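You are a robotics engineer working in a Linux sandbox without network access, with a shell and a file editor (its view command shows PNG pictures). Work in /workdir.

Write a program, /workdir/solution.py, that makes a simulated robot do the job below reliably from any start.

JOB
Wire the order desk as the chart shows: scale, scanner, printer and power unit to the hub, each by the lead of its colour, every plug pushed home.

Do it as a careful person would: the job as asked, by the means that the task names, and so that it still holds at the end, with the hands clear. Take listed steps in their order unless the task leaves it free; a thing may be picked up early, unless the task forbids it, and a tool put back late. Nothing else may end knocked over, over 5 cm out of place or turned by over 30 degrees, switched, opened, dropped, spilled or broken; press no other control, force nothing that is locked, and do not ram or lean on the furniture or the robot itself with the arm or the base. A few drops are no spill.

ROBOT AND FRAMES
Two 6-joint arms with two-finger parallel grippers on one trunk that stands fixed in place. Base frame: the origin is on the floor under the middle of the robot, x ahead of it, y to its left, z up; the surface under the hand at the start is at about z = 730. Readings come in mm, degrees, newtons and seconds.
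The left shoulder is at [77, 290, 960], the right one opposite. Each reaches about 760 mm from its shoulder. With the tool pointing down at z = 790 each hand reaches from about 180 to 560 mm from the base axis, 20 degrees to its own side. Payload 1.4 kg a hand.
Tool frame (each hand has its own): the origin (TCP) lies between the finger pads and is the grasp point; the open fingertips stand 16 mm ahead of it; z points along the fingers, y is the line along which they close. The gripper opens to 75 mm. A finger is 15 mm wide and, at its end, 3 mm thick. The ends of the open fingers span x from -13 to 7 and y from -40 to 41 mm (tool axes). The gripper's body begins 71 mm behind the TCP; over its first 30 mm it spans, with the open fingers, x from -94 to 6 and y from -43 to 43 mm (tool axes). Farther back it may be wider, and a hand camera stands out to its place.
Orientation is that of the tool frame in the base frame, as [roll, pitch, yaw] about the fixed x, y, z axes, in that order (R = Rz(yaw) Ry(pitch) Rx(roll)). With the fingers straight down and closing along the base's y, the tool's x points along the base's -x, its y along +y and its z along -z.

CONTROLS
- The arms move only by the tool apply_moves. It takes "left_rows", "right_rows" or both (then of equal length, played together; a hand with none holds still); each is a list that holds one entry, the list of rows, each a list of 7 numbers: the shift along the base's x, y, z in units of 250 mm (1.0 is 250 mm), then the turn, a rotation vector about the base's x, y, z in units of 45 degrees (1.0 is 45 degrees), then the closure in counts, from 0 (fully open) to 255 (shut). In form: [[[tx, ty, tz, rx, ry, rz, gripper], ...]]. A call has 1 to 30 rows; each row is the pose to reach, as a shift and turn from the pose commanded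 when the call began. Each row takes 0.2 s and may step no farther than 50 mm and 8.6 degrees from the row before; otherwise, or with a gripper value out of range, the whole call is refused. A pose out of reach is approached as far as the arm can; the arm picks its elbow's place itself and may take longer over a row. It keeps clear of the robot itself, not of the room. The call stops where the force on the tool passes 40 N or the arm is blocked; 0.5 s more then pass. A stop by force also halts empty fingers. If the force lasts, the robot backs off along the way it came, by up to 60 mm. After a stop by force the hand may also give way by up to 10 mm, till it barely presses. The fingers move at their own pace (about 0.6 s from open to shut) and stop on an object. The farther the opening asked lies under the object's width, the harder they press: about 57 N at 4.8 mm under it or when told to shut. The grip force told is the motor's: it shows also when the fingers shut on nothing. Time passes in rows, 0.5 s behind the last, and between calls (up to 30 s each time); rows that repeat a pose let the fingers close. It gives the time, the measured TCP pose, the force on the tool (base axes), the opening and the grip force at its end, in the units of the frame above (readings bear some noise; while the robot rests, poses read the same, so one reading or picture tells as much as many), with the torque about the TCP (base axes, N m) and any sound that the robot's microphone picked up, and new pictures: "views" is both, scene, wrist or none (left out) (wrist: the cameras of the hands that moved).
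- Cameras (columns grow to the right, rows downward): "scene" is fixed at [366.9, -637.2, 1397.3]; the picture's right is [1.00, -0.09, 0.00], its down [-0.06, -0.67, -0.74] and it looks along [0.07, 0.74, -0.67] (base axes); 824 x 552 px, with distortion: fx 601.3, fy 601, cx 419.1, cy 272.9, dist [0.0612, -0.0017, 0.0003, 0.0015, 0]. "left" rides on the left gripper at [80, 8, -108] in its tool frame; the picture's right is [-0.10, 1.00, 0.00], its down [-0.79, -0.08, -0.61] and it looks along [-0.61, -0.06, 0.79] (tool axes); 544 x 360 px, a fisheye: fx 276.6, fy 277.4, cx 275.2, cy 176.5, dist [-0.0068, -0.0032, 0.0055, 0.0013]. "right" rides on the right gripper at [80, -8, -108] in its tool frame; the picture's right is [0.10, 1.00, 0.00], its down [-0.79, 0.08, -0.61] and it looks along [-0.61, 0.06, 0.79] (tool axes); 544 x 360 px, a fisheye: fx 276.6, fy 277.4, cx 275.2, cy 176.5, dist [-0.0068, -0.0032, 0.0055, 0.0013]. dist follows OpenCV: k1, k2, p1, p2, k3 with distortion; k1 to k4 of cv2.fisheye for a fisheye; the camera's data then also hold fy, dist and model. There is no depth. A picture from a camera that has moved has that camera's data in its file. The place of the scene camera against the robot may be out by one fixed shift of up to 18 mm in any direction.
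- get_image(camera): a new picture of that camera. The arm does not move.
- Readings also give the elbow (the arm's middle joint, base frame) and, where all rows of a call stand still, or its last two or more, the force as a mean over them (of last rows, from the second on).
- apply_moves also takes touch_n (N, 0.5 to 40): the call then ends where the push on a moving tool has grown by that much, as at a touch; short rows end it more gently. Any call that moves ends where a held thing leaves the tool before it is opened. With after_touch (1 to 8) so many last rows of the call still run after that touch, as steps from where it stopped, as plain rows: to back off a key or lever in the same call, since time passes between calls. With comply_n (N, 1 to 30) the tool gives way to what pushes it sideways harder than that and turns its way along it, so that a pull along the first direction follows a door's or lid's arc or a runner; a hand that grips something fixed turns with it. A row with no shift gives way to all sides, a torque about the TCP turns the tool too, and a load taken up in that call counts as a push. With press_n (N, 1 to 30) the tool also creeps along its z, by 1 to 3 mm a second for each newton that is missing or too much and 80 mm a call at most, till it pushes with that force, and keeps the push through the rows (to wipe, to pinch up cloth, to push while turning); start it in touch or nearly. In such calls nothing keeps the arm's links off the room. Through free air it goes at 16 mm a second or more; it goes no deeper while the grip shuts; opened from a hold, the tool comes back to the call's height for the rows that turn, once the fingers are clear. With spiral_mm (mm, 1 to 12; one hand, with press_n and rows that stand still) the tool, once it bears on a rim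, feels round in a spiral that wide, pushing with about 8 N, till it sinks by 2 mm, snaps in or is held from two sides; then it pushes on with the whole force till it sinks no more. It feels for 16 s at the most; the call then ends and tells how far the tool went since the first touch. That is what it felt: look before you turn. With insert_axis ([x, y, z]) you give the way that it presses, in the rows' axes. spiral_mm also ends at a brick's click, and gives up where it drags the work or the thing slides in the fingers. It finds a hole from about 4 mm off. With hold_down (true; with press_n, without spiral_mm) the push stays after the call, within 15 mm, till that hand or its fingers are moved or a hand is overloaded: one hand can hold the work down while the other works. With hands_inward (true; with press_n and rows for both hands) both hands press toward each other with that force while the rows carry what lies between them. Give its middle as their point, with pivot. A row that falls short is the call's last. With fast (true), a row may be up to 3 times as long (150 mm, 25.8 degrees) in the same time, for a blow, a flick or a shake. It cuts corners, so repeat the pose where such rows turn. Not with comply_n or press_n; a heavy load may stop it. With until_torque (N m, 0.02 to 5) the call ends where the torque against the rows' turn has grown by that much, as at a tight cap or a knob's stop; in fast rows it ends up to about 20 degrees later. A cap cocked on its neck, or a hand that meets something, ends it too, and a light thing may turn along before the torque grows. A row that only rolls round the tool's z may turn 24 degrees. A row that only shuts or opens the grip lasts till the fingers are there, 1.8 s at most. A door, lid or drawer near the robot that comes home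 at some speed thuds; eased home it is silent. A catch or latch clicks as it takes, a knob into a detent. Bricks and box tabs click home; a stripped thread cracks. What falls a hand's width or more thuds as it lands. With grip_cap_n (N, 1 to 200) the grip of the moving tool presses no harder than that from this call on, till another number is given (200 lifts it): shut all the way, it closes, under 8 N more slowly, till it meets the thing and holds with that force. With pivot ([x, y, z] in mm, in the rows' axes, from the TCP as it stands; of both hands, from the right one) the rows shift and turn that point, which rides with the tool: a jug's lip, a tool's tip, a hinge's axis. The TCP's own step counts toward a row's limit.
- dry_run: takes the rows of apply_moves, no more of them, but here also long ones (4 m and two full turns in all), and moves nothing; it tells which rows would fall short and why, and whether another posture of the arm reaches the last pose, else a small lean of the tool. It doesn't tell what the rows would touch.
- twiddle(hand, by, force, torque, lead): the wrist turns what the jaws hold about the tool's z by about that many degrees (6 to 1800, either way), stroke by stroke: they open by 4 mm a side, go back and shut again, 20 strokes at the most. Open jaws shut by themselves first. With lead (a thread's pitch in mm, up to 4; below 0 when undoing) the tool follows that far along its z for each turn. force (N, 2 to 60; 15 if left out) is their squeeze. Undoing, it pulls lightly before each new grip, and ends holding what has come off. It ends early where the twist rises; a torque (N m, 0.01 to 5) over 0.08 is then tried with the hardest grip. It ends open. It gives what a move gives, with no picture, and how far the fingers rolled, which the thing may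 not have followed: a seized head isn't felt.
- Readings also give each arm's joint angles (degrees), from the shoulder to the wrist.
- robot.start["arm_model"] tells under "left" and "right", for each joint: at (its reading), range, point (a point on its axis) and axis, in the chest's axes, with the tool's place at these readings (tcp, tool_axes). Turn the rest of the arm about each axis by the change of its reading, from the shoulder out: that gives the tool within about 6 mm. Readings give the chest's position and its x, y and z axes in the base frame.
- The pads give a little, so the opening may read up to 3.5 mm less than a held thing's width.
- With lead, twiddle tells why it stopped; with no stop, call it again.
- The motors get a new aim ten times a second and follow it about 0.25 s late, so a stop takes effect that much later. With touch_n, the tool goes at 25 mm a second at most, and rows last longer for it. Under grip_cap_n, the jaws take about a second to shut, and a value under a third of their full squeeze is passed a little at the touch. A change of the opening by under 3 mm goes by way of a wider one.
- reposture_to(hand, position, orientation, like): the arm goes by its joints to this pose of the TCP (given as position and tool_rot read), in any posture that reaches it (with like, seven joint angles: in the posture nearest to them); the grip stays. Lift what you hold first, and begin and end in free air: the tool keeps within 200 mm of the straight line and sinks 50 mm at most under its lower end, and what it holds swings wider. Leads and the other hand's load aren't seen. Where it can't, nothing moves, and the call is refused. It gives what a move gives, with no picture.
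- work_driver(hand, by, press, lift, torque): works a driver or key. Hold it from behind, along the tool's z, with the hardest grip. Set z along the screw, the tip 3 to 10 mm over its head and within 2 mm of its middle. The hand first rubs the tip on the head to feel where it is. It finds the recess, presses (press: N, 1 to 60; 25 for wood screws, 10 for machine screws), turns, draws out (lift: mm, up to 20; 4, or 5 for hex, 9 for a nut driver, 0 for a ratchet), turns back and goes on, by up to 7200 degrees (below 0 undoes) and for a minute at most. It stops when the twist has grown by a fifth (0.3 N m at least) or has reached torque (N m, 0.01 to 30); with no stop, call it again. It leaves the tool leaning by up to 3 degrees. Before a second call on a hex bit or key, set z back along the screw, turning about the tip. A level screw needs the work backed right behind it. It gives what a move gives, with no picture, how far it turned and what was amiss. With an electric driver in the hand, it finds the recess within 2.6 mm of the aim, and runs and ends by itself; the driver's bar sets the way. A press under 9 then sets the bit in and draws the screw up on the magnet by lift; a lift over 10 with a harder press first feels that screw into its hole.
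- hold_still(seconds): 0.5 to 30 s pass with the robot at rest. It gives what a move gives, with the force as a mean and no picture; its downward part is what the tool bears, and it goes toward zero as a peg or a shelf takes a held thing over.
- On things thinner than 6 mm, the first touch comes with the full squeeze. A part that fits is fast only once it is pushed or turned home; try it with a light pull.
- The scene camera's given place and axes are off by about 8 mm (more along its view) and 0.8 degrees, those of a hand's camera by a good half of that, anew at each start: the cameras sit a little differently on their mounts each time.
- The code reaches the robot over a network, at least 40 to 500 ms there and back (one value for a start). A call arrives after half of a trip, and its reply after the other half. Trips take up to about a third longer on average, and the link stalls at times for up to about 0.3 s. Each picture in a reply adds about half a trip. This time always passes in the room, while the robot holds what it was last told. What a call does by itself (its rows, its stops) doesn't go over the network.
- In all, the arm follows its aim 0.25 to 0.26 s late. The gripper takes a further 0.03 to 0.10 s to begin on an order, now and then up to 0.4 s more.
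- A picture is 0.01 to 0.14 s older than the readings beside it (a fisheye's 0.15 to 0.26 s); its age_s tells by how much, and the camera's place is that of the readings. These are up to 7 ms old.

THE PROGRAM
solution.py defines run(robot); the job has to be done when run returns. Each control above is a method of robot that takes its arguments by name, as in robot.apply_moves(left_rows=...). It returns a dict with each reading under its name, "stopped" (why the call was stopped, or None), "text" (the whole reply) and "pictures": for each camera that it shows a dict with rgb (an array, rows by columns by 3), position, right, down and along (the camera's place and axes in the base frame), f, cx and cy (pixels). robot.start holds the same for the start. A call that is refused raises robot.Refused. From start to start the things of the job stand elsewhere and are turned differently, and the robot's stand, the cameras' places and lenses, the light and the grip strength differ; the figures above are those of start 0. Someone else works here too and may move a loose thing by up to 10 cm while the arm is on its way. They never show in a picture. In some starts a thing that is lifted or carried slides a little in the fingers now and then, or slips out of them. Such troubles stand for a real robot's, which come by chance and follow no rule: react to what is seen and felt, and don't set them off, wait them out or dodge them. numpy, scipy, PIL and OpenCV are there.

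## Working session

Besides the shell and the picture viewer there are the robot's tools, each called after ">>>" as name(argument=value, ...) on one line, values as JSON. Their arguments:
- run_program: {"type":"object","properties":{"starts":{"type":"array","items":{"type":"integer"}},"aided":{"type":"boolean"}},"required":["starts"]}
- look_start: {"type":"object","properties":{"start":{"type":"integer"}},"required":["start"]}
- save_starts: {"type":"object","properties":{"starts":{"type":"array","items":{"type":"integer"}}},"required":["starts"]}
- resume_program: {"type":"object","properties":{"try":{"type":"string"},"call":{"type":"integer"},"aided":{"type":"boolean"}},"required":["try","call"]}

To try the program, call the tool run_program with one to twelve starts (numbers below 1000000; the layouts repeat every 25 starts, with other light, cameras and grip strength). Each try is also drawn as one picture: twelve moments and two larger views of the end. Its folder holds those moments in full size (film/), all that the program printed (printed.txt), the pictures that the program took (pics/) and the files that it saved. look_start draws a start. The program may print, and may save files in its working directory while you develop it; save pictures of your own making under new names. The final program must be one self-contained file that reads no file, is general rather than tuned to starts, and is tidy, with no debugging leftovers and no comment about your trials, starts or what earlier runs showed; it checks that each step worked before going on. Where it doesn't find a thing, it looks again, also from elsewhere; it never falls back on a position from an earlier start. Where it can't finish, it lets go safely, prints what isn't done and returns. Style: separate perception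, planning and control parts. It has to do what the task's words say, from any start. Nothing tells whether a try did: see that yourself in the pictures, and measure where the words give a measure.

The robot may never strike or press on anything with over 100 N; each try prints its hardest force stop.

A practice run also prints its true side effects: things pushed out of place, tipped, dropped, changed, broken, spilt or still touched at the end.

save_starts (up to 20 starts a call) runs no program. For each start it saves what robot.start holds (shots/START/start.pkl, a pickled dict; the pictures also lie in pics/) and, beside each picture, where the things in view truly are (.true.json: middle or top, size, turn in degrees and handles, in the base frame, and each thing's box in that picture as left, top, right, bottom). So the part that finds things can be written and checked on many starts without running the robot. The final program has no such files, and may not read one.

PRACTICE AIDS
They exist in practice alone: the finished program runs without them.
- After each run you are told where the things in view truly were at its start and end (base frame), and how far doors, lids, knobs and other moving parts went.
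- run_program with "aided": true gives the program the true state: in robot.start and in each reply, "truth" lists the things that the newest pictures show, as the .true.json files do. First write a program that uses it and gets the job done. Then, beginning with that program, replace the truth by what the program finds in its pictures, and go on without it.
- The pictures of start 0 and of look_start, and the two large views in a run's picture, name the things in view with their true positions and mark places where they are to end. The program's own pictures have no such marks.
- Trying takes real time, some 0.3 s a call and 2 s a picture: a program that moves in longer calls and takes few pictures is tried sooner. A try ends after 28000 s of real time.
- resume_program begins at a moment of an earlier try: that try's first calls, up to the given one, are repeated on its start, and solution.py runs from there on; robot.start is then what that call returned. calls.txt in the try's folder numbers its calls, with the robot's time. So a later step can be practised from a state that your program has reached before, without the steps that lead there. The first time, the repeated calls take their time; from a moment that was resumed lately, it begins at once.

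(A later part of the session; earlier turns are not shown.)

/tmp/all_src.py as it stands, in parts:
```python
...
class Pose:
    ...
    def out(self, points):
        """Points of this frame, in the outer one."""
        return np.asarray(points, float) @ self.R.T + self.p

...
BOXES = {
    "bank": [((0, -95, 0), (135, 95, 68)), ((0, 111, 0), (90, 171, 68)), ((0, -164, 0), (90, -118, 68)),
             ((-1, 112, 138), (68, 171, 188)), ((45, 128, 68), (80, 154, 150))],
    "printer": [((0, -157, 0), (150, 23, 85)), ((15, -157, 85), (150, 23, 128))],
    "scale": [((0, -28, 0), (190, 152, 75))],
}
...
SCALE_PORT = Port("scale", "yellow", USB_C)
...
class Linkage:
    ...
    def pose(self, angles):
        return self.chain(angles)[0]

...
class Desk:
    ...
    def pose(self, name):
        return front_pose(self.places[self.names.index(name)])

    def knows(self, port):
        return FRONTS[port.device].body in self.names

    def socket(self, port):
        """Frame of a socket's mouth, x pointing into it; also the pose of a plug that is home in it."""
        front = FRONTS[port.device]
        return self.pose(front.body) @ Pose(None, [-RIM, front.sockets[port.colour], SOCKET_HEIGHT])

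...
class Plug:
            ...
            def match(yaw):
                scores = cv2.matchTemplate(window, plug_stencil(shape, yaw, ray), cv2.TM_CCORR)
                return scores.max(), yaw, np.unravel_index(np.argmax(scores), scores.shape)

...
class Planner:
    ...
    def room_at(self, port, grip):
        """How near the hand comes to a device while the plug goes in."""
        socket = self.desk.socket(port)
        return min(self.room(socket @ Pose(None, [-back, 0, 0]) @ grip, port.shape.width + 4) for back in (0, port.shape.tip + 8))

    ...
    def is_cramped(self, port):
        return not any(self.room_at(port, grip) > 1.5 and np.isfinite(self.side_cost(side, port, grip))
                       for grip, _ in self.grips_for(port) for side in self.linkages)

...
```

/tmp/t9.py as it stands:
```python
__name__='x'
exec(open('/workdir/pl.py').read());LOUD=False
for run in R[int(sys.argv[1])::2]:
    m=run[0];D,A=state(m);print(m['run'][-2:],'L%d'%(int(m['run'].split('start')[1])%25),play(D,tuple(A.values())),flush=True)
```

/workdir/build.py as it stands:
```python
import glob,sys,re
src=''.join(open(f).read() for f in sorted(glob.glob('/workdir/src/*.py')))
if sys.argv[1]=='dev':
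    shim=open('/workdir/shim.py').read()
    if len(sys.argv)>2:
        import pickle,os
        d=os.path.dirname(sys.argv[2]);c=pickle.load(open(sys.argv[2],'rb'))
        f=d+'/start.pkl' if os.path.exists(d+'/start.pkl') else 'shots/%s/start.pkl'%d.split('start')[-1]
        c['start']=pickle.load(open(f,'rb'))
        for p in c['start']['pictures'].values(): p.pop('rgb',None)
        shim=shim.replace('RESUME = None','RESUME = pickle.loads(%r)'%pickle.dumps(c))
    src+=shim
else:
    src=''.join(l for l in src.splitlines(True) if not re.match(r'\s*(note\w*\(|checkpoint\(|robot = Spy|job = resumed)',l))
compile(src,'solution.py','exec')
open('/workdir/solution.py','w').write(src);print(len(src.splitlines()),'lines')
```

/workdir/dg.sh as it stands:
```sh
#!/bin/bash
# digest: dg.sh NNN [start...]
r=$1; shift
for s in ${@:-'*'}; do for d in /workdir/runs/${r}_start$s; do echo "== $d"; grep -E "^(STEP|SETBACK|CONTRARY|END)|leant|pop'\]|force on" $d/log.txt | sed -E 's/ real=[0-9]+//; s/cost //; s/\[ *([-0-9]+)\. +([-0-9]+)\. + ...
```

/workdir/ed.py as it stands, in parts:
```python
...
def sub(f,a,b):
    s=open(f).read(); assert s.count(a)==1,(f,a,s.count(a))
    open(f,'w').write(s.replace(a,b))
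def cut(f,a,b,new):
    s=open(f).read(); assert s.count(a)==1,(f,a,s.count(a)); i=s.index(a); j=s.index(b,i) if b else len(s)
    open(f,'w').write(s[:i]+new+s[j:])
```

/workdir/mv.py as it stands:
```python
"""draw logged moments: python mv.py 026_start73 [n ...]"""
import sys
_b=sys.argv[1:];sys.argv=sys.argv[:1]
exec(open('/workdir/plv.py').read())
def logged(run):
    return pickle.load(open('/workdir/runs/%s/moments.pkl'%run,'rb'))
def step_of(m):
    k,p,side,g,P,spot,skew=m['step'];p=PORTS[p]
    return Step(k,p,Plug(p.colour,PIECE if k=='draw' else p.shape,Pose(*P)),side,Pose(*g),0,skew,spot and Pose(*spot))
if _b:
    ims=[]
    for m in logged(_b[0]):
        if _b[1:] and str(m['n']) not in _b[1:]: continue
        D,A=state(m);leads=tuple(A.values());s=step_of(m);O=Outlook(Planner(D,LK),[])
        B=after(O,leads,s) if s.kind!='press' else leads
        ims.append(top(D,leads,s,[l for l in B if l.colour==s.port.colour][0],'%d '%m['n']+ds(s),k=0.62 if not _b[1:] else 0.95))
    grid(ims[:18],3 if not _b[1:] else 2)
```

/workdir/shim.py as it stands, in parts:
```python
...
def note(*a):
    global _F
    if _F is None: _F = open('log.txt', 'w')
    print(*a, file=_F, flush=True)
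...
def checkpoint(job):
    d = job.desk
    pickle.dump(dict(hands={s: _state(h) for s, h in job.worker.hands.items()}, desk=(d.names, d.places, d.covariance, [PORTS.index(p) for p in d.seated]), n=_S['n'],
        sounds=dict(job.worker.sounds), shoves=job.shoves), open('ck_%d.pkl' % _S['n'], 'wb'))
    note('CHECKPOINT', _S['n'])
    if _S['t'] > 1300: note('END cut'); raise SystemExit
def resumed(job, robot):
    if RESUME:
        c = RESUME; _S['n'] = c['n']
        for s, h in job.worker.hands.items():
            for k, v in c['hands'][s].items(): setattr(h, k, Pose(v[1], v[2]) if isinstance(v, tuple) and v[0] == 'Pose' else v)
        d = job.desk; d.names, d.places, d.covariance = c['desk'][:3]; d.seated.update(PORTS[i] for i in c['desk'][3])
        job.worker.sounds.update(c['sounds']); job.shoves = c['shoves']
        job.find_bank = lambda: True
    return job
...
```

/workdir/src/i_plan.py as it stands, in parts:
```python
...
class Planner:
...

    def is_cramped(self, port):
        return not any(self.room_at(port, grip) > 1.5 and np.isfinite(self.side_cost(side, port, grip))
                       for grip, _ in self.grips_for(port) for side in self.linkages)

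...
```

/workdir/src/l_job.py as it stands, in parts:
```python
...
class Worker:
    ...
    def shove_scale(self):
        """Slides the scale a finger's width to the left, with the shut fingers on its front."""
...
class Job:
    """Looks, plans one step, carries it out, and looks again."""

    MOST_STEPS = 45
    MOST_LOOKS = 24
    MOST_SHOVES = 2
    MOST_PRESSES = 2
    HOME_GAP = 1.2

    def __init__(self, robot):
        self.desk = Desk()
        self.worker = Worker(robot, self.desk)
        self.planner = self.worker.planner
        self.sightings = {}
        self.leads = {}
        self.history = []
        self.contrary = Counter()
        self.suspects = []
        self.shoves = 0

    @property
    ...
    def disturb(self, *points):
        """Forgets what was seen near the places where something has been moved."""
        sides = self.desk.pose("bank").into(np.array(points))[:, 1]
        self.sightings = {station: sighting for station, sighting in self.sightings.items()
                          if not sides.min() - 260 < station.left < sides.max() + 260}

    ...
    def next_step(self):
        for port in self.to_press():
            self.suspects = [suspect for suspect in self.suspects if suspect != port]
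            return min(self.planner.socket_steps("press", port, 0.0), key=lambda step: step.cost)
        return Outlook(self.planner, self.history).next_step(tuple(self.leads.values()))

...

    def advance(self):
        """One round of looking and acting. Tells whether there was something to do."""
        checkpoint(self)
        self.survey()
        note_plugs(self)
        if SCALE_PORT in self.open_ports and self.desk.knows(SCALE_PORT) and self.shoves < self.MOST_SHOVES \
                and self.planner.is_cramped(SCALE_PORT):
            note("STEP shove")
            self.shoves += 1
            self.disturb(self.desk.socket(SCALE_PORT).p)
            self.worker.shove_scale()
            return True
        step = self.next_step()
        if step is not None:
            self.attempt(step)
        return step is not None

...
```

```bash
cd /workdir && for r in runs/02[2-9]_start*; do n=$(grep -c "STEP shove" $r/log.txt); if [ "$n" != "0" ]; then echo "== $r shoves $n"; grep " map " $r/log.txt | head -4 | python -c "
import sys,re,ast
for l in sys.stdin:
    m=re.match(r' map (\[.*?\]) (\[.*\])',l); n=ast.literal_eval(m.group(1)); p=ast.literal_eval(m.group(2))
    print('   ', dict(zip(n,p)).get('bank'), dict(zip(n,p)).get('scale'))
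"; fi; done
```

```text
== runs/022_start28 shoves 1
    [536.3, 98.4, -0.2] [589.9, 307.4, 2.3]
    [536.3, 98.2, -0.3] [595.6, 324.0, -3.6]
    [536.4, 98.2, -0.3] [595.5, 324.1, -3.6]
    [536.5, 98.2, -0.3] [595.5, 324.3, -3.4]
== runs/022_start30 shoves 1
    [535.3, 99.6, 0.0] [585.2, 310.2, 2.9]
    [535.2, 99.3, -0.0] [589.7, 325.8, -2.6]
    [535.2, 99.2, -0.1] [589.8, 325.6, -2.6]
    [535.1, 98.9, -0.1] [589.7, 325.2, -2.6]
== runs/022_start36 shoves 1
    [486.0, -3.7, -0.3] [525.4, 216.1, 15.5]
    [486.0, -3.6, -0.3] [526.5, 224.5, 12.4]
    [486.1, -3.7, -0.3] [526.7, 224.2, 12.4]
    [486.1, -3.6, -0.3] [526.7, 224.2, 12.5]
== runs/022_start38 shoves 2
    [486.1, -56.6, -1.2] [509.0, 148.8, 18.0]
    [486.3, -56.8, -1.3] [510.6, 159.8, 14.5]
    [486.3, -56.8, -1.3] [513.0, 174.4, 9.5]
    [486.4, -56.8, -1.3] [513.0, 174.4, 9.6]
== runs/023_start53 shoves 1
    [536.6, 99.2, -0.1] [589.9, 308.2, 2.5]
    [536.6, 99.0, -0.2] [595.4, 324.4, -3.3]
    [536.9, 99.1, -0.1] [595.3, 324.6, -3.3]
    [537.0, 99.3, -0.1] [595.3, 324.8, -3.2]
== runs/024_start25 shoves 2
    [537.2, 51.7, 0.7] [588.0, 262.6, 14.7]
    [536.9, 51.3, 0.5] [590.5, 275.3, 9.8]
    [536.7, 51.0, 0.4] [591.0, 279.6, 8.1]
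    [536.4, 50.5, 0.4] [591.3, 279.1, 8.2]
== runs/024_start29 shoves 2
    [528.9, 103.7, 0.0] [568.4, 311.8, 29.2]
    [528.9, 103.4, -0.0] [567.9, 325.0, 24.4]
    [528.8, 103.2, -0.1] [568.0, 341.3, 18.8]
    [529.0, 103.1, -0.1] [567.7, 341.4, 19.0]
== runs/024_start46 shoves 1
    [535.6, 48.7, -0.5] [564.6, 259.2, 4.5]
    [535.6, 48.7, -0.5] [569.3, 275.6, -1.2]
    [535.7, 49.0, -0.4] [569.3, 275.7, -1.2]
    [535.7, 49.0, -0.4] [569.2, 275.8, -1.1]
== runs/026_start50 shoves 1
    [536.9, 51.7, 0.8] [587.3, 262.6, 14.9]
    [536.7, 51.2, 0.6] [590.2, 276.0, 9.8]
    [536.3, 50.3, 0.4] [590.1, 274.8, 9.8]
    [536.2, 50.3, 0.4] [589.9, 274.7, 9.8]
== runs/026_start62 shoves 1
    [535.6, 47.6, 0.0] [554.7, 264.1, 6.2]
    [535.6, 47.5, 0.0] [559.0, 279.2, 0.9]
    [535.3, 47.5, -0.1] [559.1, 278.9, 0.9]
    [535.1, 47.3, -0.1] [559.1, 278.6, 0.8]
== runs/026_start71 shoves 1
    [535.8, 48.5, -0.6] [565.2, 259.0, 4.5]
    [535.8, 48.6, -0.6] [569.3, 272.5, -0.5]
    [535.8, 48.7, -0.5] [569.2, 272.7, -0.3]
    [535.8, 48.7, -0.5] [569.1, 272.7, -0.3]
== runs/026_start78 shoves 2
    [535.9, 97.3, -0.5] [590.5, 306.2, 2.1]
    [535.9, 97.2, -0.6] [591.6, 307.2, 1.6]
    [535.9, 97.0, -0.6] [596.8, 322.5, -4.1]
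    [536.1, 97.4, -0.5] [596.9, 322.6, -4.0]
== runs/029_start75 shoves 1
    [537.4, 52.1, 0.6] [588.1, 263.3, 14.1]
    [537.0, 51.5, 0.4] [591.2, 276.9, 9.5]
    [536.3, 50.5, 0.3] [591.4, 275.2, 9.4]
    [536.5, 50.4, 0.2] [591.8, 275.1, 9.4]
== runs/029_start79 shoves 2
    [532.8, 102.9, 0.3] [571.8, 311.2, 29.4]
    [532.8, 102.6, 0.2] [571.0, 324.1, 24.7]
    [532.7, 102.5, 0.1] [570.8, 326.8, 23.5]
    [532.6, 102.6, 0.0] [570.8, 326.9, 23.6]
== runs/029_start96 shoves 1
    [535.7, 49.0, -0.5] [564.7, 259.5, 4.4]
    [535.8, 48.9, -0.5] [568.2, 273.7, -0.4]
    [535.8, 49.1, -0.5] [568.2, 273.7, -0.3]
    [536.0, 49.1, -0.5] [568.3, 273.7, -0.2]
```

View /workdir/runs/029_start79/film.png

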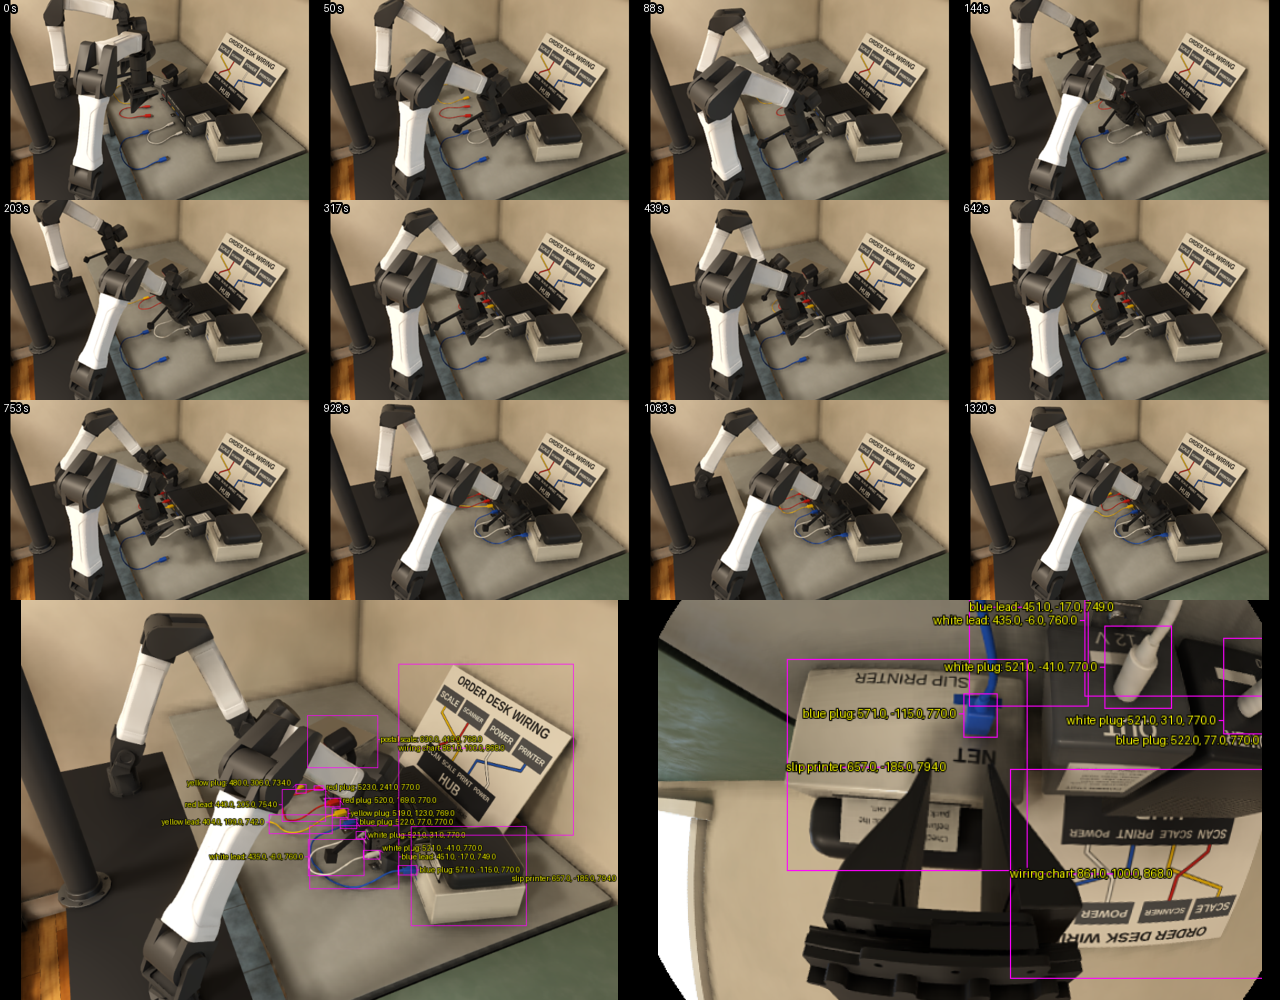

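```bash
cd /workdir && sed -n '/STEP shove/,/CHECKPOINT/p' runs/024_start29/log.txt | cut -c1-250 | head -30; sed -n '/STEP shove/,/CHECKPOINT/p' runs/026_start78/log.txt | cut -c1-250 | head -30; sed -n '/STEP shove/,/CHECKPOINT/p' runs/024_start25/log.txt | cut -c1-250 | head -30; ls runs/029_start79 | head -30; cat runs/029_start79/printed.txt | cut -c1-300 | head -30
```

```text
STEP shove
    #17 t=26 l 10 [494.0, 374.1, 784.8] F [0.0, -0.7, 0.3] gap 0.0 
   look #18 l {'scanner': 7, 'scale': 24} [ -0.68  -2.2   -0.09 -11.59   1.68   8.39]
    #19 t=28 l 6 [510.5, 389.7, 780.2] F [-1.0, -0.2, 0.3] gap 0.0 
    #20 t=31 l 10 [519.0, 415.6, 786.5] F [-14.9, -12.2, 5.7] gap 0.0 
    #21 t=32 l 4 [518.2, 404.7, 777.6] F [-0.6, 0.6, -0.1] gap 0.0 
    #22 t=34 l 6 [496.4, 372.0, 782.0] F [2.1, 0.6, -0.2] gap 0.0 
CHECKPOINT 22
STEP shove
    #28 t=46 l 10 [499.2, 393.5, 784.7] F [-0.6, 0.2, 0.5] gap 0.0 
   look #29 l {'scanner': 2, 'scale': 24} [ -0.58  -2.03   0.01 -11.36   3.6    8.42]
    #30 t=48 l 6 [516.8, 407.1, 781.2] F [-1.1, -0.9, -0.1] gap 0.0 
    #31 t=51 l 10 [528.4, 435.3, 788.3] F [-11.7, -9.0, 1.2] gap 0.0 
    #32 t=52 l 4 [527.6, 421.3, 778.3] F [-0.6, 0.1, 0.4] gap 0.0 
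    #33 t=54 l 6 [500.7, 390.7, 781.4] F [0.9, 0.4, -1.1] gap 0.0 
CHECKPOINT 33
STEP shove
    #15 t=24 l 9 [545.6, 399.6, 786.0] F [-0.7, 0.0, 0.2] gap 0.0 
   look #16 l {'scanner': 12, 'scale': 23} [-1.21 -2.35 -2.28 -1.77 -0.01  7.32]
    #17 t=26 l 6 [566.6, 409.8, 783.1] F [-1.0, -1.4, 0.4] gap 0.0 
    #18 t=28 l 10 [566.9, 411.0, 780.9] F [-0.3, 0.0, 0.3] gap 0.0 ['stopped in row 6 (left hand): the force on the tool passed its limit at 40 N (the readings are from after the stop); the commanded pose is now the measured one']
    #19 t=29 l 3 [551.5, 403.3, 787.9] F [-0.1, -0.1, -0.3] gap 0.0 
CHECKPOINT 19
STEP shove
    #25 t=41 l 9 [549.7, 405.3, 788.8] F [-1.0, -0.7, 0.8] gap 0.0 
   look #26 l {'scanner': 9, 'scale': 24} [-1.33 -2.35 -2.18 -2.38 -0.03  7.09]
    #27 t=43 l 6 [568.2, 411.4, 782.2] F [-0.5, -0.1, 1.5] gap 0.0 
    #28 t=46 l 10 [588.1, 435.1, 790.9] F [-18.4, -5.3, 2.7] gap 0.0 
    #29 t=47 l 5 [586.1, 419.8, 782.5] F [-0.1, 0.3, 0.5] gap 0.0 
    #30 t=49 l 6 [547.1, 400.3, 782.4] F [0.7, 1.0, -1.4] gap 0.0 
CHECKPOINT 30
STEP shove
    #18 t=29 l 9 [527.7, 348.2, 786.9] F [-0.2, -0.1, 0.8] gap 0.0 
   look #19 l {'scanner': 5, 'scale': 26} [ 1.47  1.39 -1.65 -4.18  3.3  -1.18]
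    #20 t=32 l 5 [543.9, 354.5, 790.3] F [-0.5, -0.8, 1.6] gap 0.0 
    #21 t=34 l 10 [558.6, 377.0, 796.4] F [-16.5, -9.1, 5.3] gap 0.0 
    #22 t=36 l 4 [557.0, 365.5, 788.8] F [-1.2, -0.3, 1.3] gap 0.0 
    #23 t=38 l 6 [527.4, 339.8, 791.0] F [0.7, -0.2, -0.6] gap 0.0 
CHECKPOINT 23
STEP shove
    #28 t=48 l 9 [538.6, 365.4, 787.6] F [0.0, -0.9, 1.1] gap 0.0 
   look #29 l {'scale': 28} [ 1.48  0.75 -1.71 -4.06  2.9  -1.56]
    #30 t=51 l 5 [555.7, 371.0, 790.9] F [-1.7, -0.1, -0.2] gap 0.0 
    #31 t=53 l 10 [557.8, 378.5, 789.1] F [0.2, 0.5, 0.6] gap 0.0 ['stopped in row 8 (left hand): the force on the tool passed its limit at 40 N (the readings are from after the stop); the commanded pose is now the measured one']
    #32 t=55 l 4 [540.1, 362.4, 797.3] F [0.9, 0.7, 0.8] gap 0.0 
CHECKPOINT 32
calls.txt
ck_109.pkl
ck_137.pkl
ck_175.pkl
ck_21.pkl
ck_221.pkl
ck_262.pkl
ck_287.pkl
ck_30.pkl
ck_312.pkl
ck_326.pkl
ck_370.pkl
ck_4.pkl
ck_410.pkl
ck_425.pkl
ck_471.pkl
ck_514.pkl
ck_540.pkl
ck_56.pkl
ck_564.pkl
ck_604.pkl
ck_618.pkl
ck_643.pkl
ck_657.pkl
ck_700.pkl
ck_741.pkl
ck_755.pkl
ck_780.pkl
ck_794.pkl
ck_83.pkl
17 setbacks; CUT
```

```bash
cd /workdir && cat ed.py && cat > /tmp/e1.py <<'EOF'
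from ed import *
sub(J, """    MOST_SHOVES = 2
""", """    MOST_SHOVES = 6
    MOST_SHOVED = 28.0
""")
sub(J, "        self.shoves = 0\n", "        self.shoved_from = []\n")
sub(J, """    def advance(self):
""", """    def make_room(self):
        \"\"\"Shoves the scale a little if the hand does not fit between it and the scanner. Tells whether it has.\"\"\"
        if SCALE_PORT not in self.open_ports or not self.desk.knows(SCALE_PORT):
            return False
        middle = self.desk.pose("scale").out(np.mean(BOXES["scale"][0], axis=0))
        tries = sum((step.kind, step.port) == ("plug", SCALE_PORT) for step in self.history)
        if (len(self.shoved_from) >= self.MOST_SHOVES or not self.planner.is_cramped(SCALE_PORT, min(1.5 + 2 * tries, 7))
                or any(np.linalg.norm(middle - old) > self.MOST_SHOVED for old in self.shoved_from)):
            return False
        note("STEP shove")
        self.shoved_from.append(middle)
        self.disturb(self.desk.socket(SCALE_PORT).p)
        self.worker.shove_scale()
        return True

    def advance(self):
""")
cut(J, """        if SCALE_PORT in self.open_ports and self.desk.knows(SCALE_PORT) and self.shoves""", """        step = self.next_step()
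        if step is not None:
            self.attempt""", """        if self.make_room():
            return True
""")
sub(I.replace('i_lead','i_plan') if 'i_lead' in I else I, """    def is_cramped(self, port):
        return not any(self.room_at(port, grip) > 1.5 and""", """    def is_cramped(self, port, room):
        return not any(self.room_at(port, grip) > room and""")
sub('shim.py', "shoves=job.shoves)", "shoves=job.shoved_from)")
sub('shim.py', "job.shoves = c['shoves']", "job.shoved_from = c['shoves'] if isinstance(c['shoves'], list) else []")
EOF
cp -r src src_029 && PYTHONPATH=/workdir python /tmp/e1.py && sed -n '/def make_room/,/def clear_hands/p' src/l_job.py; grep -n "is_cramped" src/*.py /tmp/t9.py
```

```text
K='/workdir/src/k_hand.py';I='/workdir/src/i_plan.py';J='/workdir/src/l_job.py';H='/workdir/src/h_find.py';G='/workdir/src/g_plugs.py';F='/workdir/src/f_desk.py';B='/workdir/src/b_things.py'
def sub(f,a,b):
    s=open(f).read(); assert s.count(a)==1,(f,a,s.count(a))
    open(f,'w').write(s.replace(a,b))
def cut(f,a,b,new):
    s=open(f).read(); assert s.count(a)==1,(f,a,s.count(a)); i=s.index(a); j=s.index(b,i) if b else len(s)
    open(f,'w').write(s[:i]+new+s[j:])
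    def make_room(self):
        """Shoves the scale a little if the hand does not fit between it and the scanner. Tells whether it has."""
        if SCALE_PORT not in self.open_ports or not self.desk.knows(SCALE_PORT):
            return False
        middle = self.desk.pose("scale").out(np.mean(BOXES["scale"][0], axis=0))
        tries = sum((step.kind, step.port) == ("plug", SCALE_PORT) for step in self.history)
        if (len(self.shoved_from) >= self.MOST_SHOVES or not self.planner.is_cramped(SCALE_PORT, min(1.5 + 2 * tries, 7))
                or any(np.linalg.norm(middle - old) > self.MOST_SHOVED for old in self.shoved_from)):
            return False
        note("STEP shove")
        self.shoved_from.append(middle)
        self.disturb(self.desk.socket(SCALE_PORT).p)
        self.worker.shove_scale()
        return True

    def advance(self):
        """One round of looking and acting. Tells whether there was something to do."""
        checkpoint(self)
        self.survey()
        note_plugs(self)
        if self.make_room():
            return True
        step = self.next_step()
        if step is not None:
            self.attempt(step)
        return step is not None

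    def clear_hands(self):
src/i_plan.py:177:    def is_cramped(self, port, room):
src/l_job.py:518:        if (len(self.shoved_from) >= self.MOST_SHOVES or not self.planner.is_cramped(SCALE_PORT, min(1.5 + 2 * tries, 7))
```

```bash
cd /workdir && ./dg.sh 029 89 92 | cut -c1-200
```

```text
== /workdir/runs/029_start89
#13 t=22 plug r/sca left tilt 50 0.0 (393,77) yaw -5 
#62 t=123 plug r/hub left tilt 46 0.4 (402,-4) yaw -35 
#112 t=230 move y/sca left tilt 20 4.5 (376,311) yaw 6 SPOT (396,281) 
#133 t=275 plug y/hub right tilt 42 0.0 (394,136) yaw 6 
#163 t=340 plug y/sca left tilt 42 1.2 (384,262) yaw 59 
#187 t=392 plug b/hub right tilt 42 0.1 (427,-202) yaw -18 
#213 t=445 plug w/pow right tilt 42 0.1 (417,-115) yaw 19 sb1.9
#237 t=497 plug b/pri right tilt 42 1.3 (376,-354) yaw -57 
#260 t=546 unplug b/hub right tilt 42 7.7 (472,-76) yaw -1 SPOT (408,-155) 
 #270 t=569 r 4 [445.5, -67.7, 780.4] F [3.2, 0.8, -0.3] gap 14.0 ['heard: pop']
#279 t=584 unplug w/pow right tilt 42 8.2 (470,-194) yaw -1 SPOT (388,-233) 
 #289 t=606 r 4 [408.7, -201.1, 756.4] F [-1.2, 0.2, 1.2] gap 10.1 ['heard: pop']
#302 t=628 plug w/hub right tilt 46 1.0 (403,-56) yaw 44 sb1.4
#328 t=675 draw b/hub right tilt 5 8.6 (344,-106) yaw 14 SPOT (322,-72) cw3.0
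#342 t=705 unplug w/hub right tilt 42 8.6 (471,-122) yaw -1 SPOT (410,-62) 
 #352 t=730 r 4 [394.2, -131.0, 751.7] F [-0.6, -1.1, -0.6] gap 10.5 ['heard: pop']
#363 t=747 plug w/pow right tilt 42 1.1 (386,-227) yaw -36 sb1.9
#387 t=790 move b/hub left tilt 35 6.1 (450,-93) yaw 3 SPOT (369,-52) 
#407 t=834 plug w/hub right tilt 42 3.6 (397,-61) yaw 43 
#430 t=874 plug b/hub right tilt 50 2.2 (360,-50) yaw 29 
   => the plug sits badly in the fingers
#447 t=903 plug b/hub left tilt 42 0.8 (418,-77) yaw 4 
#484 t=967 press r/hub left tilt 46 0.0 (473,16) yaw -1 
END t=1014 {'snap': 11, 'pop': 3} []
== /workdir/runs/029_start92
#18 t=21 move y/hub left tilt 35 4.8 (416,116) yaw -4 SPOT (368,93) 
#40 t=72 move b/pri right tilt 20 4.1 (316,-182) yaw -5 SPOT (413,-147) 
#60 t=103 plug w/pow right tilt 42 0.0 (439,-29) yaw 3 sb1.0
#89 t=143 plug w/hub right tilt 42 0.1 (438,41) yaw 21 sb1.1
#119 t=185 plug r/sca left tilt 50 0.0 (436,150) yaw 4 sy0.9
#146 t=222 plug r/hub left tilt 46 0.0 (444,82) yaw -6 sy1.3
#176 t=279 plug y/sca left tilt 42 0.3 (429,291) yaw -8 
#200 t=317 plug y/hub left tilt 42 3.9 (389,129) yaw -8 cr3.7
   => something is in the hand's way
#232 t=359 unplug r/hub left tilt 46 7.4 (471,118) yaw -0 SPOT (448,118) 
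 #243 t=378 l 4 [390.1, 121.2, 753.1] F [2.3, -0.2, 1.1] gap 15.8 ['heard: pop']
#255 t=393 plug r/hub left tilt 46 0.7 (453,119) yaw -12 sy14.0
#286 t=441 plug b/hub left tilt 42 1.4 (361,-49) yaw -17 cw1.3
   => the plug has slid in the fingers
#314 t=483 plug b/hub right tilt 42 0.0 (397,33) yaw 1 
#346 t=532 plug b/pri right tilt 42 0.0 (400,-145) yaw -3 
#372 t=570 plug y/hub left tilt 50 6.3 (426,65) yaw -37 cr4.7 sr14.0
   => the plug sits badly in the fingers
#397 t=608 plug y/hub left tilt 42 7.2 (397,104) yaw -38 cr5.3 sr14.0
   => the plug sits badly in the fingers
#422 t=646 plug y/hub right tilt 42 8.8 (398,84) yaw -33 cr5.1 sr14.0
END t=698 {'snap': 9, 'pop': 1} []
```

```bash
cd /workdir && python mv.py 029_start89 187 213 237 260 279 328 && grep -A3 "PLUGS" runs/029_start89/log.txt | grep "options\|dips" | sed -n 11,24p | cut -c1-260; cat src/i_lead.py
```

```text
 dips [] gaps 
 options rest 18.0 ['w/hub'] p:b/hub:r42=18.0(0.1) p:w/pow:r42=18.2(0.1) p:b/pri:r42=18.3(1.1) d:w/pow:r5=20.9(5.5) p:w/hub:r50=21.6(1.3) m:w/hub:l35=24.8(8.1) m:w/pow:l35=31.1(4.7) d:w/hub:l5=31.8(5.5) u:y/hub:r42=33.6(7.5) d:y/sca:r20=34.4(8.4)
 dips [('b', 'w', 205, 0.0)] gaps b/hub -0.0
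 options rest 10.3 ['w/hub'] p:w/pow:r42=10.3(0.1) m:w/pow:l35=14.0(6.5) d:w/hub:r5=14.8(7.9) d:w/pow:r5=14.8(7.9) u:y/hub:r42=15.4(7.5) u:y/sca:l42=16.1(7.8) u:b/hub:r42=16.5(7.7) m:w/hub:l35=17.0(10.0) p:b/pri:r42=17.5(1.3) m:b/pri:r35=30.4(5.4)
 dips [('b', 'w', 245, 0.0)] gaps b/hub -0.1
 options rest 17.3 ['w/hub'] p:b/pri:r42=17.0(1.3) u:w/pow:r42=17.6(8.5) u:b/hub:r42=18.3(8.5) d:w/hub:r5=18.5(16.1) m:w/hub:r5=26.9(24.6) m:b/pri:r35=30.0(5.4) d:b/pri:r5=30.6(5.5) u:y/hub:r42=33.0(7.5) u:y/sca:l42=33.8(7.6) d:b/hub:l20=34.0(8.8)
 dips [('b', 'w', 128, 0.0), ('b', 'w', 182, 0.0), ('b', 'w', 254, 0.0)] gaps b/hub 0.0
 options rest 16.0 ['w/hub'] u:b/hub:r42=15.6(7.7) d:w/hub:r5=21.7(20.5) m:w/hub:r5=25.8(24.8) u:y/hub:r42=31.7(7.5) u:y/sca:l42=32.7(7.8) u:b/pri:r42=33.1(7.8) u:w/pow:r42=33.2(7.5) d:w/pow:r5=43.0(19.0)
 dips [('w', 'y', 3, 1.0), ('b', 'w', 104, 0.0)] gaps 
 options rest 16.8 ['w/hub'] u:w/pow:r42=11.1(8.2) u:y/hub:r42=11.2(7.5) d:w/hub:r5=12.0(8.2) u:y/sca:l42=12.6(7.9) p:b/hub:r42=16.5(0.8) p:w/hub:r50=17.2(5.9) m:w/hub:r35=22.4(20.9) d:w/pow:r5=40.9(16.1)
 dips [('b', 'w', 121, 0.0)] gaps 
 options rest 6.6 [] p:w/hub:r46=6.6(1.0) p:w/pow:r42=6.9(1.3) p:b/hub:r42=19.5(0.8)
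 dips [('b', 'w', 165, 0.0)] gaps w/hub 0.1
 options rest 12.1 ['b/hub'] d:b/hub:r5=13.9(8.6) m:w/pow:r35=14.6(5.8) u:w/hub:r42=16.0(8.1) d:w/pow:r5=17.4(7.5) p:w/pow:r42=18.2(1.3) d:b/pri:r35=28.0(7.4) u:b/pri:r42=28.4(7.9) d:w/hub:r5=57.8(17.8)


# ======================================================================================
# Planning: what a lead does when it is moved
# ======================================================================================

class Chain:
    """A lead seen from above, as a springy chain that rubs on the desk. Its first and last links are the plugs."""

    LINKS = 14
    RUB, PLUG_RUB = 7.2e-6, 2.9e-3

    def __init__(self, lead):
        self.lead, self.plugs = lead, list(lead.ends.values())
        self.nodes = np.vstack([self.plugs[0].pose.p, lead.curve[::len(lead.curve) // 12], self.plugs[1].pose.p])[:, :2]
        links = np.diff(self.nodes, axis=0)
        self.lengths, self.yaws = np.linalg.norm(links, axis=1), np.unwrap(np.arctan2(links[:, 1], links[:, 0]))
        self.rest = REST_BENDS[lead.colour] * np.sign(self.yaws[-1] - self.yaws[0] + 0.5)
        self.stiffness = np.r_[2, np.ones(11), 2] * 240 / LEAD_LENGTH[lead.colour]
        self.rub = np.r_[np.array([0.6, 0.4]) * self.PLUG_RUB, self.RUB * self.lengths[2:-1], np.array([0.4, 0.6]) * self.PLUG_RUB]
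        self.seated = {link for link, plug in zip((0, self.LINKS - 1), self.plugs) if plug.raised}

    def settle(self, held):
        """Finds the new rest, with the links in `held` at their given nodes and the seated plugs where they are."""
        wanted, pinned = self.nodes.copy(), np.zeros(len(self.nodes), bool)
        for link in self.seated | held.keys():
            wanted[link:link + 2], pinned[link:link + 2] = held.get(link, self.nodes[link:link + 2]), True
        x = np.r_[self.nodes[0], self.yaws]
        bend, behind = np.diff(np.eye(len(x))[2:], axis=0), np.tri(self.LINKS + 1, self.LINKS, -1)
        springs = bend.T * self.stiffness
        for softness in (100.0, *[4.0] * 8):
            self.yaws, links = x[2:], self.lengths * np.stack([np.cos(x[2:]), np.sin(x[2:])])
            self.nodes = x[:2] + behind @ links.T
            miss = self.nodes - wanted
            weights = np.tile(np.where(pinned, 0.1, self.rub / np.sqrt((miss ** 2).sum(1) + softness)), 2)
            jacobian = np.hstack([np.repeat(np.eye(2), len(miss), 0), np.vstack([-behind * links[1], behind * links[0]])])
            x = x - np.linalg.solve(springs @ bend + jacobian.T * weights @ jacobian,
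                                    springs @ (bend @ x - self.rest) + jacobian.T @ (weights * miss.T.ravel()))

    def take(self, link, *frames):
        """Moves a link along with a frame, from the first of its poses to the last, and lets go of it."""
        held = frames[0].into(np.column_stack([self.nodes[link:link + 2], [frames[0].p[2]] * 2]))
        for start, goal in zip(frames, frames[1:]):
            for pose in between(start, goal, 35, 30):
                self.settle({link: pose.out(held)[:, :2]})
        self.seated = self.seated | {link} if is_raised(frames[-1]) else self.seated - {link}
        self.settle({})
        return self.outcome()

    def outcome(self):
        heights, plugs, run = np.full(len(self.nodes), LEAD_RADIUS), [], run_along(self.nodes)
        for link, plug, (shoulder, boot) in zip((0, self.LINKS - 1), self.plugs, (self.nodes[:2], self.nodes[:-3:-1])):
            pose = lying(plug.shape, shoulder - unit(shoulder - boot) * plug.shape.length / 2, yaw_of(shoulder - boot))
            if link in self.seated:
                pose.p[2] = DESK_Z + SOCKET_HEIGHT
                heights = np.maximum(heights, sag(run - run[max(link, 1)]))
            moved = np.linalg.norm(pose.p - plug.pose.p)
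            plugs.append(replace(plug, pose=pose, doubt=min(2 + 0.3 * moved, 10), score=max(plug.score, min(moved / 40, 0.8))))
        return Lead(plugs, np.column_stack([self.nodes, DESK_Z + heights])[1:-1], self.lead.dips)


def with_plug_at(lead, port, goal):
    """A lead as it will lie once a port's plug has been put into a socket or laid down at a spot."""
    goals = [goal @ Pose(None, [-50, 0, 0]), goal] if is_raised(goal) else [goal]
    return Chain(lead).take((Chain.LINKS - 1) * ENDS[lead.colour].index(port), level(lead.ends[port]), *goals)


def with_piece_at(lead, link, piece, goal):
    """A lead as it will lie once a piece of it has been drawn to a goal."""
    return Chain(lead).take(link, piece.pose, goal)


def pieces_of(lead, port):
    """The links behind a port's plug where the bare lead lies low, each with likenesses of a plug lying there either way."""
    curve, pieces = lead.curve[::len(lead.curve) // 12], {}
    for link in range(2, 8) if port == ENDS[lead.colour][0] else range(11, 5, -1):
        start, end = curve[link - 1], curve[link]
        if max(start[2], end[2]) < DESK_Z + 12:
            pieces[link] = [Plug(lead.colour, PIECE, lying(PIECE, (start + end) / 2, yaw_of(way))) for way in (end - start, start - end)]
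    return pieces


def is_taut(lead, point):
    """Whether a lead that is held at a point pulls on a plug that is in its socket."""
    run = lead.run_to(point)
    return any(plug.raised and np.linalg.norm(plug.tip - point) > 0.8 * lead.run_from(port, run) for port, plug in lead.ends.items())


def clash(lead, points, doubt=0.0, spared=None):
    """A cost, up to 12, for how much things with these points would bear on a lead as they come down.

    The stretch of the lead round the point `spared` does not count.
    """
    near = np.linalg.norm(lead.points - points.mean(0), axis=1) < 110
    if spared is not None:
        near &= np.abs(lead.run - lead.run_to(spared)) > 45
    if not near.any():
        return 0.0
    radius, top = lead.radius[near, None], lead.points[near, 2:] + lead.radius[near, None]
    apart = np.linalg.norm(lead.points[near, None, :2] - points[:, :2], axis=-1) - radius
    spread = np.hypot(5.0 if lead.foreseen else 2.5, doubt)
    hit = 1 / (1 + np.exp(np.minimum(1.7 * (apart - 2.5) / spread, 30)))
    depth = np.clip((top - points[:, 2]) / np.minimum(top - DESK_Z, 25), 0, 1)
    stiffness = np.interp(lead.from_socket[near], [45, 75, 115, 170], [12, 6, 4.5, 3.5])
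    return float((np.maximum(stiffness, 7 * (radius[:, 0] > LEAD_RADIUS)) * (hit * depth).max(1)).max())


def snag(lead, held, goal, other):
    """A cost for lifting a lead's plug, or a piece of it, and carrying it to a goal while another lead lies over this one.

    It is worst if that other lead is hooked and taken along: if it lies over the very thing that is taken, if the hand
    passes over it (but to undo a crossing), or if the two end up linked like a chain, each over the other once.
    """
    start = lead.run_to(held.middle)
    lifted = covered = over = under = 0.0
    for mine, theirs, sense in crossings(lead.points, other.points) * [Lead.SPACING, Lead.SPACING, 1]:
        known = [(abs(run - mine), chance) for colour, run, chance in lead.dips if colour == other.colour and abs(run - mine) < 50]
        chance = min(known)[1] if known else float(other.foreseen or other.at(theirs)[2] > DESK_Z + 10)
        lifted = max(lifted, chance * np.interp(abs(mine - start), [55, 115, 205], [1, 0.6, 0.15]))
        covered = max(covered, chance * np.interp(abs(mine - start), [20, 40], [1, 0]))
        over, under = over + sense * (1 - chance), under + sense * chance
    passes = crossings(np.array([held.middle, goal.out([-50 * is_raised(goal), 0, 0]), goal.p]), other.points)[:, 2]
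    over_after = over + passes.sum() * (held.shape is not PIECE) * np.sign(start - lead.run[-1] / 2)
    hooks = len(passes) > 0 and abs(over_after) > abs(over) - 0.3
    return max(lifted * (10 if hooks else 2.5 if other.loose_ports else 0.5), 10 * covered, 14 * min(-over_after * under, 1))
```

View /workdir/v/a.png

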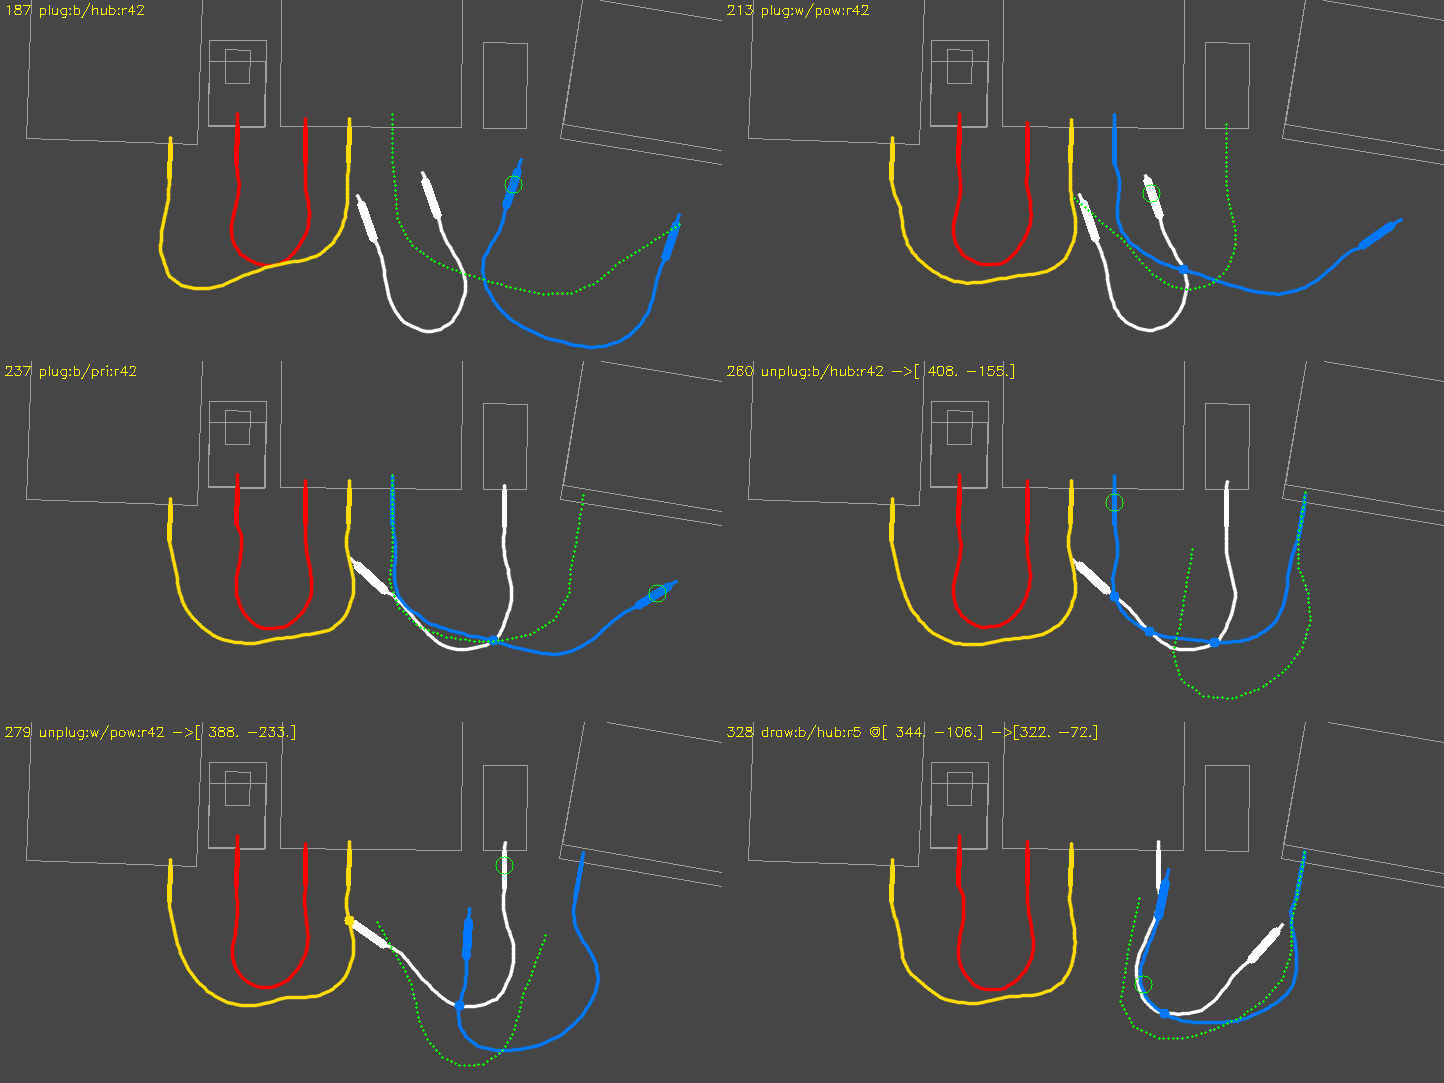

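```bash
cd /workdir && python build.py dev >/dev/null && (time python /tmp/t9.py 0 > /tmp/t9_old0.txt) 2>&1 | grep real & cd /workdir; sleep 3; python /tmp/t9.py 1 > /tmp/t9_old1.txt; wait; cat /tmp/t9.py | head -70; cut -c1-220 /tmp/t9_old0.txt | head -30
```

```text
real	4m15.395s
__name__='x'
exec(open('/workdir/pl.py').read());LOUD=False
for run in R[int(sys.argv[1])::2]:
    m=run[0];D,A=state(m);print(m['run'][-2:],'L%d'%(int(m['run'].split('start')[1])%25),play(D,tuple(A.values())),flush=True)
26 L1 r/sca r/hub w/pow w/hub y/hub y/sca b/hub(5) b/pri  [14.5s]
28 L3 r/hub r/sca w/pow w/hub y/hub y/sca b/hub b/pri  [1.5s]
31 L6 MOVE:b/hub(5) w/hub w/pow r/hub b/hub b/pri y/hub y/sca r/sca  [7.1s]
33 L8 MOVE:y/hub(5) MOVE:b/hub(5) r/hub r/sca w/hub w/pow y/hub y/sca b/hub b/pri  [12.7s]
36 L11 r/hub r/sca y/hub y/sca b/pri b/hub w/hub w/pow  [1.5s]
38 L13 MOVE:y/hub(5) r/hub r/sca w/pow w/hub y/hub y/sca b/hub b/pri  [6.9s]
42 L17 MOVE:y/hub(5) MOVE:b/hub(5) w/pow w/hub r/sca r/hub y/hub y/sca b/hub b/pri  [27.6s]
25 L0 MOVE:b/hub(5) w/pow w/hub r/hub r/sca y/hub y/sca b/hub b/pri  [7.4s]
35 L10 r/sca r/hub w/hub b/hub b/pri w/pow y/hub y/sca  [1.5s]
41 L16 MOVE:y/hub(5) w/hub r/hub r/sca y/hub y/sca b/pri b/hub w/pow  [6.5s]
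44 L19 w/hub r/sca r/hub y/hub y/sca b/hub b/pri w/pow  [1.4s]
46 L21 MOVE:r/hub(4) w/hub w/pow y/sca y/hub r/hub r/sca b/pri b/hub  [6.6s]
48 L23 MOVE:b/hub(5) w/hub w/pow r/sca r/hub y/hub y/sca b/hub b/pri  [29.0s]
```

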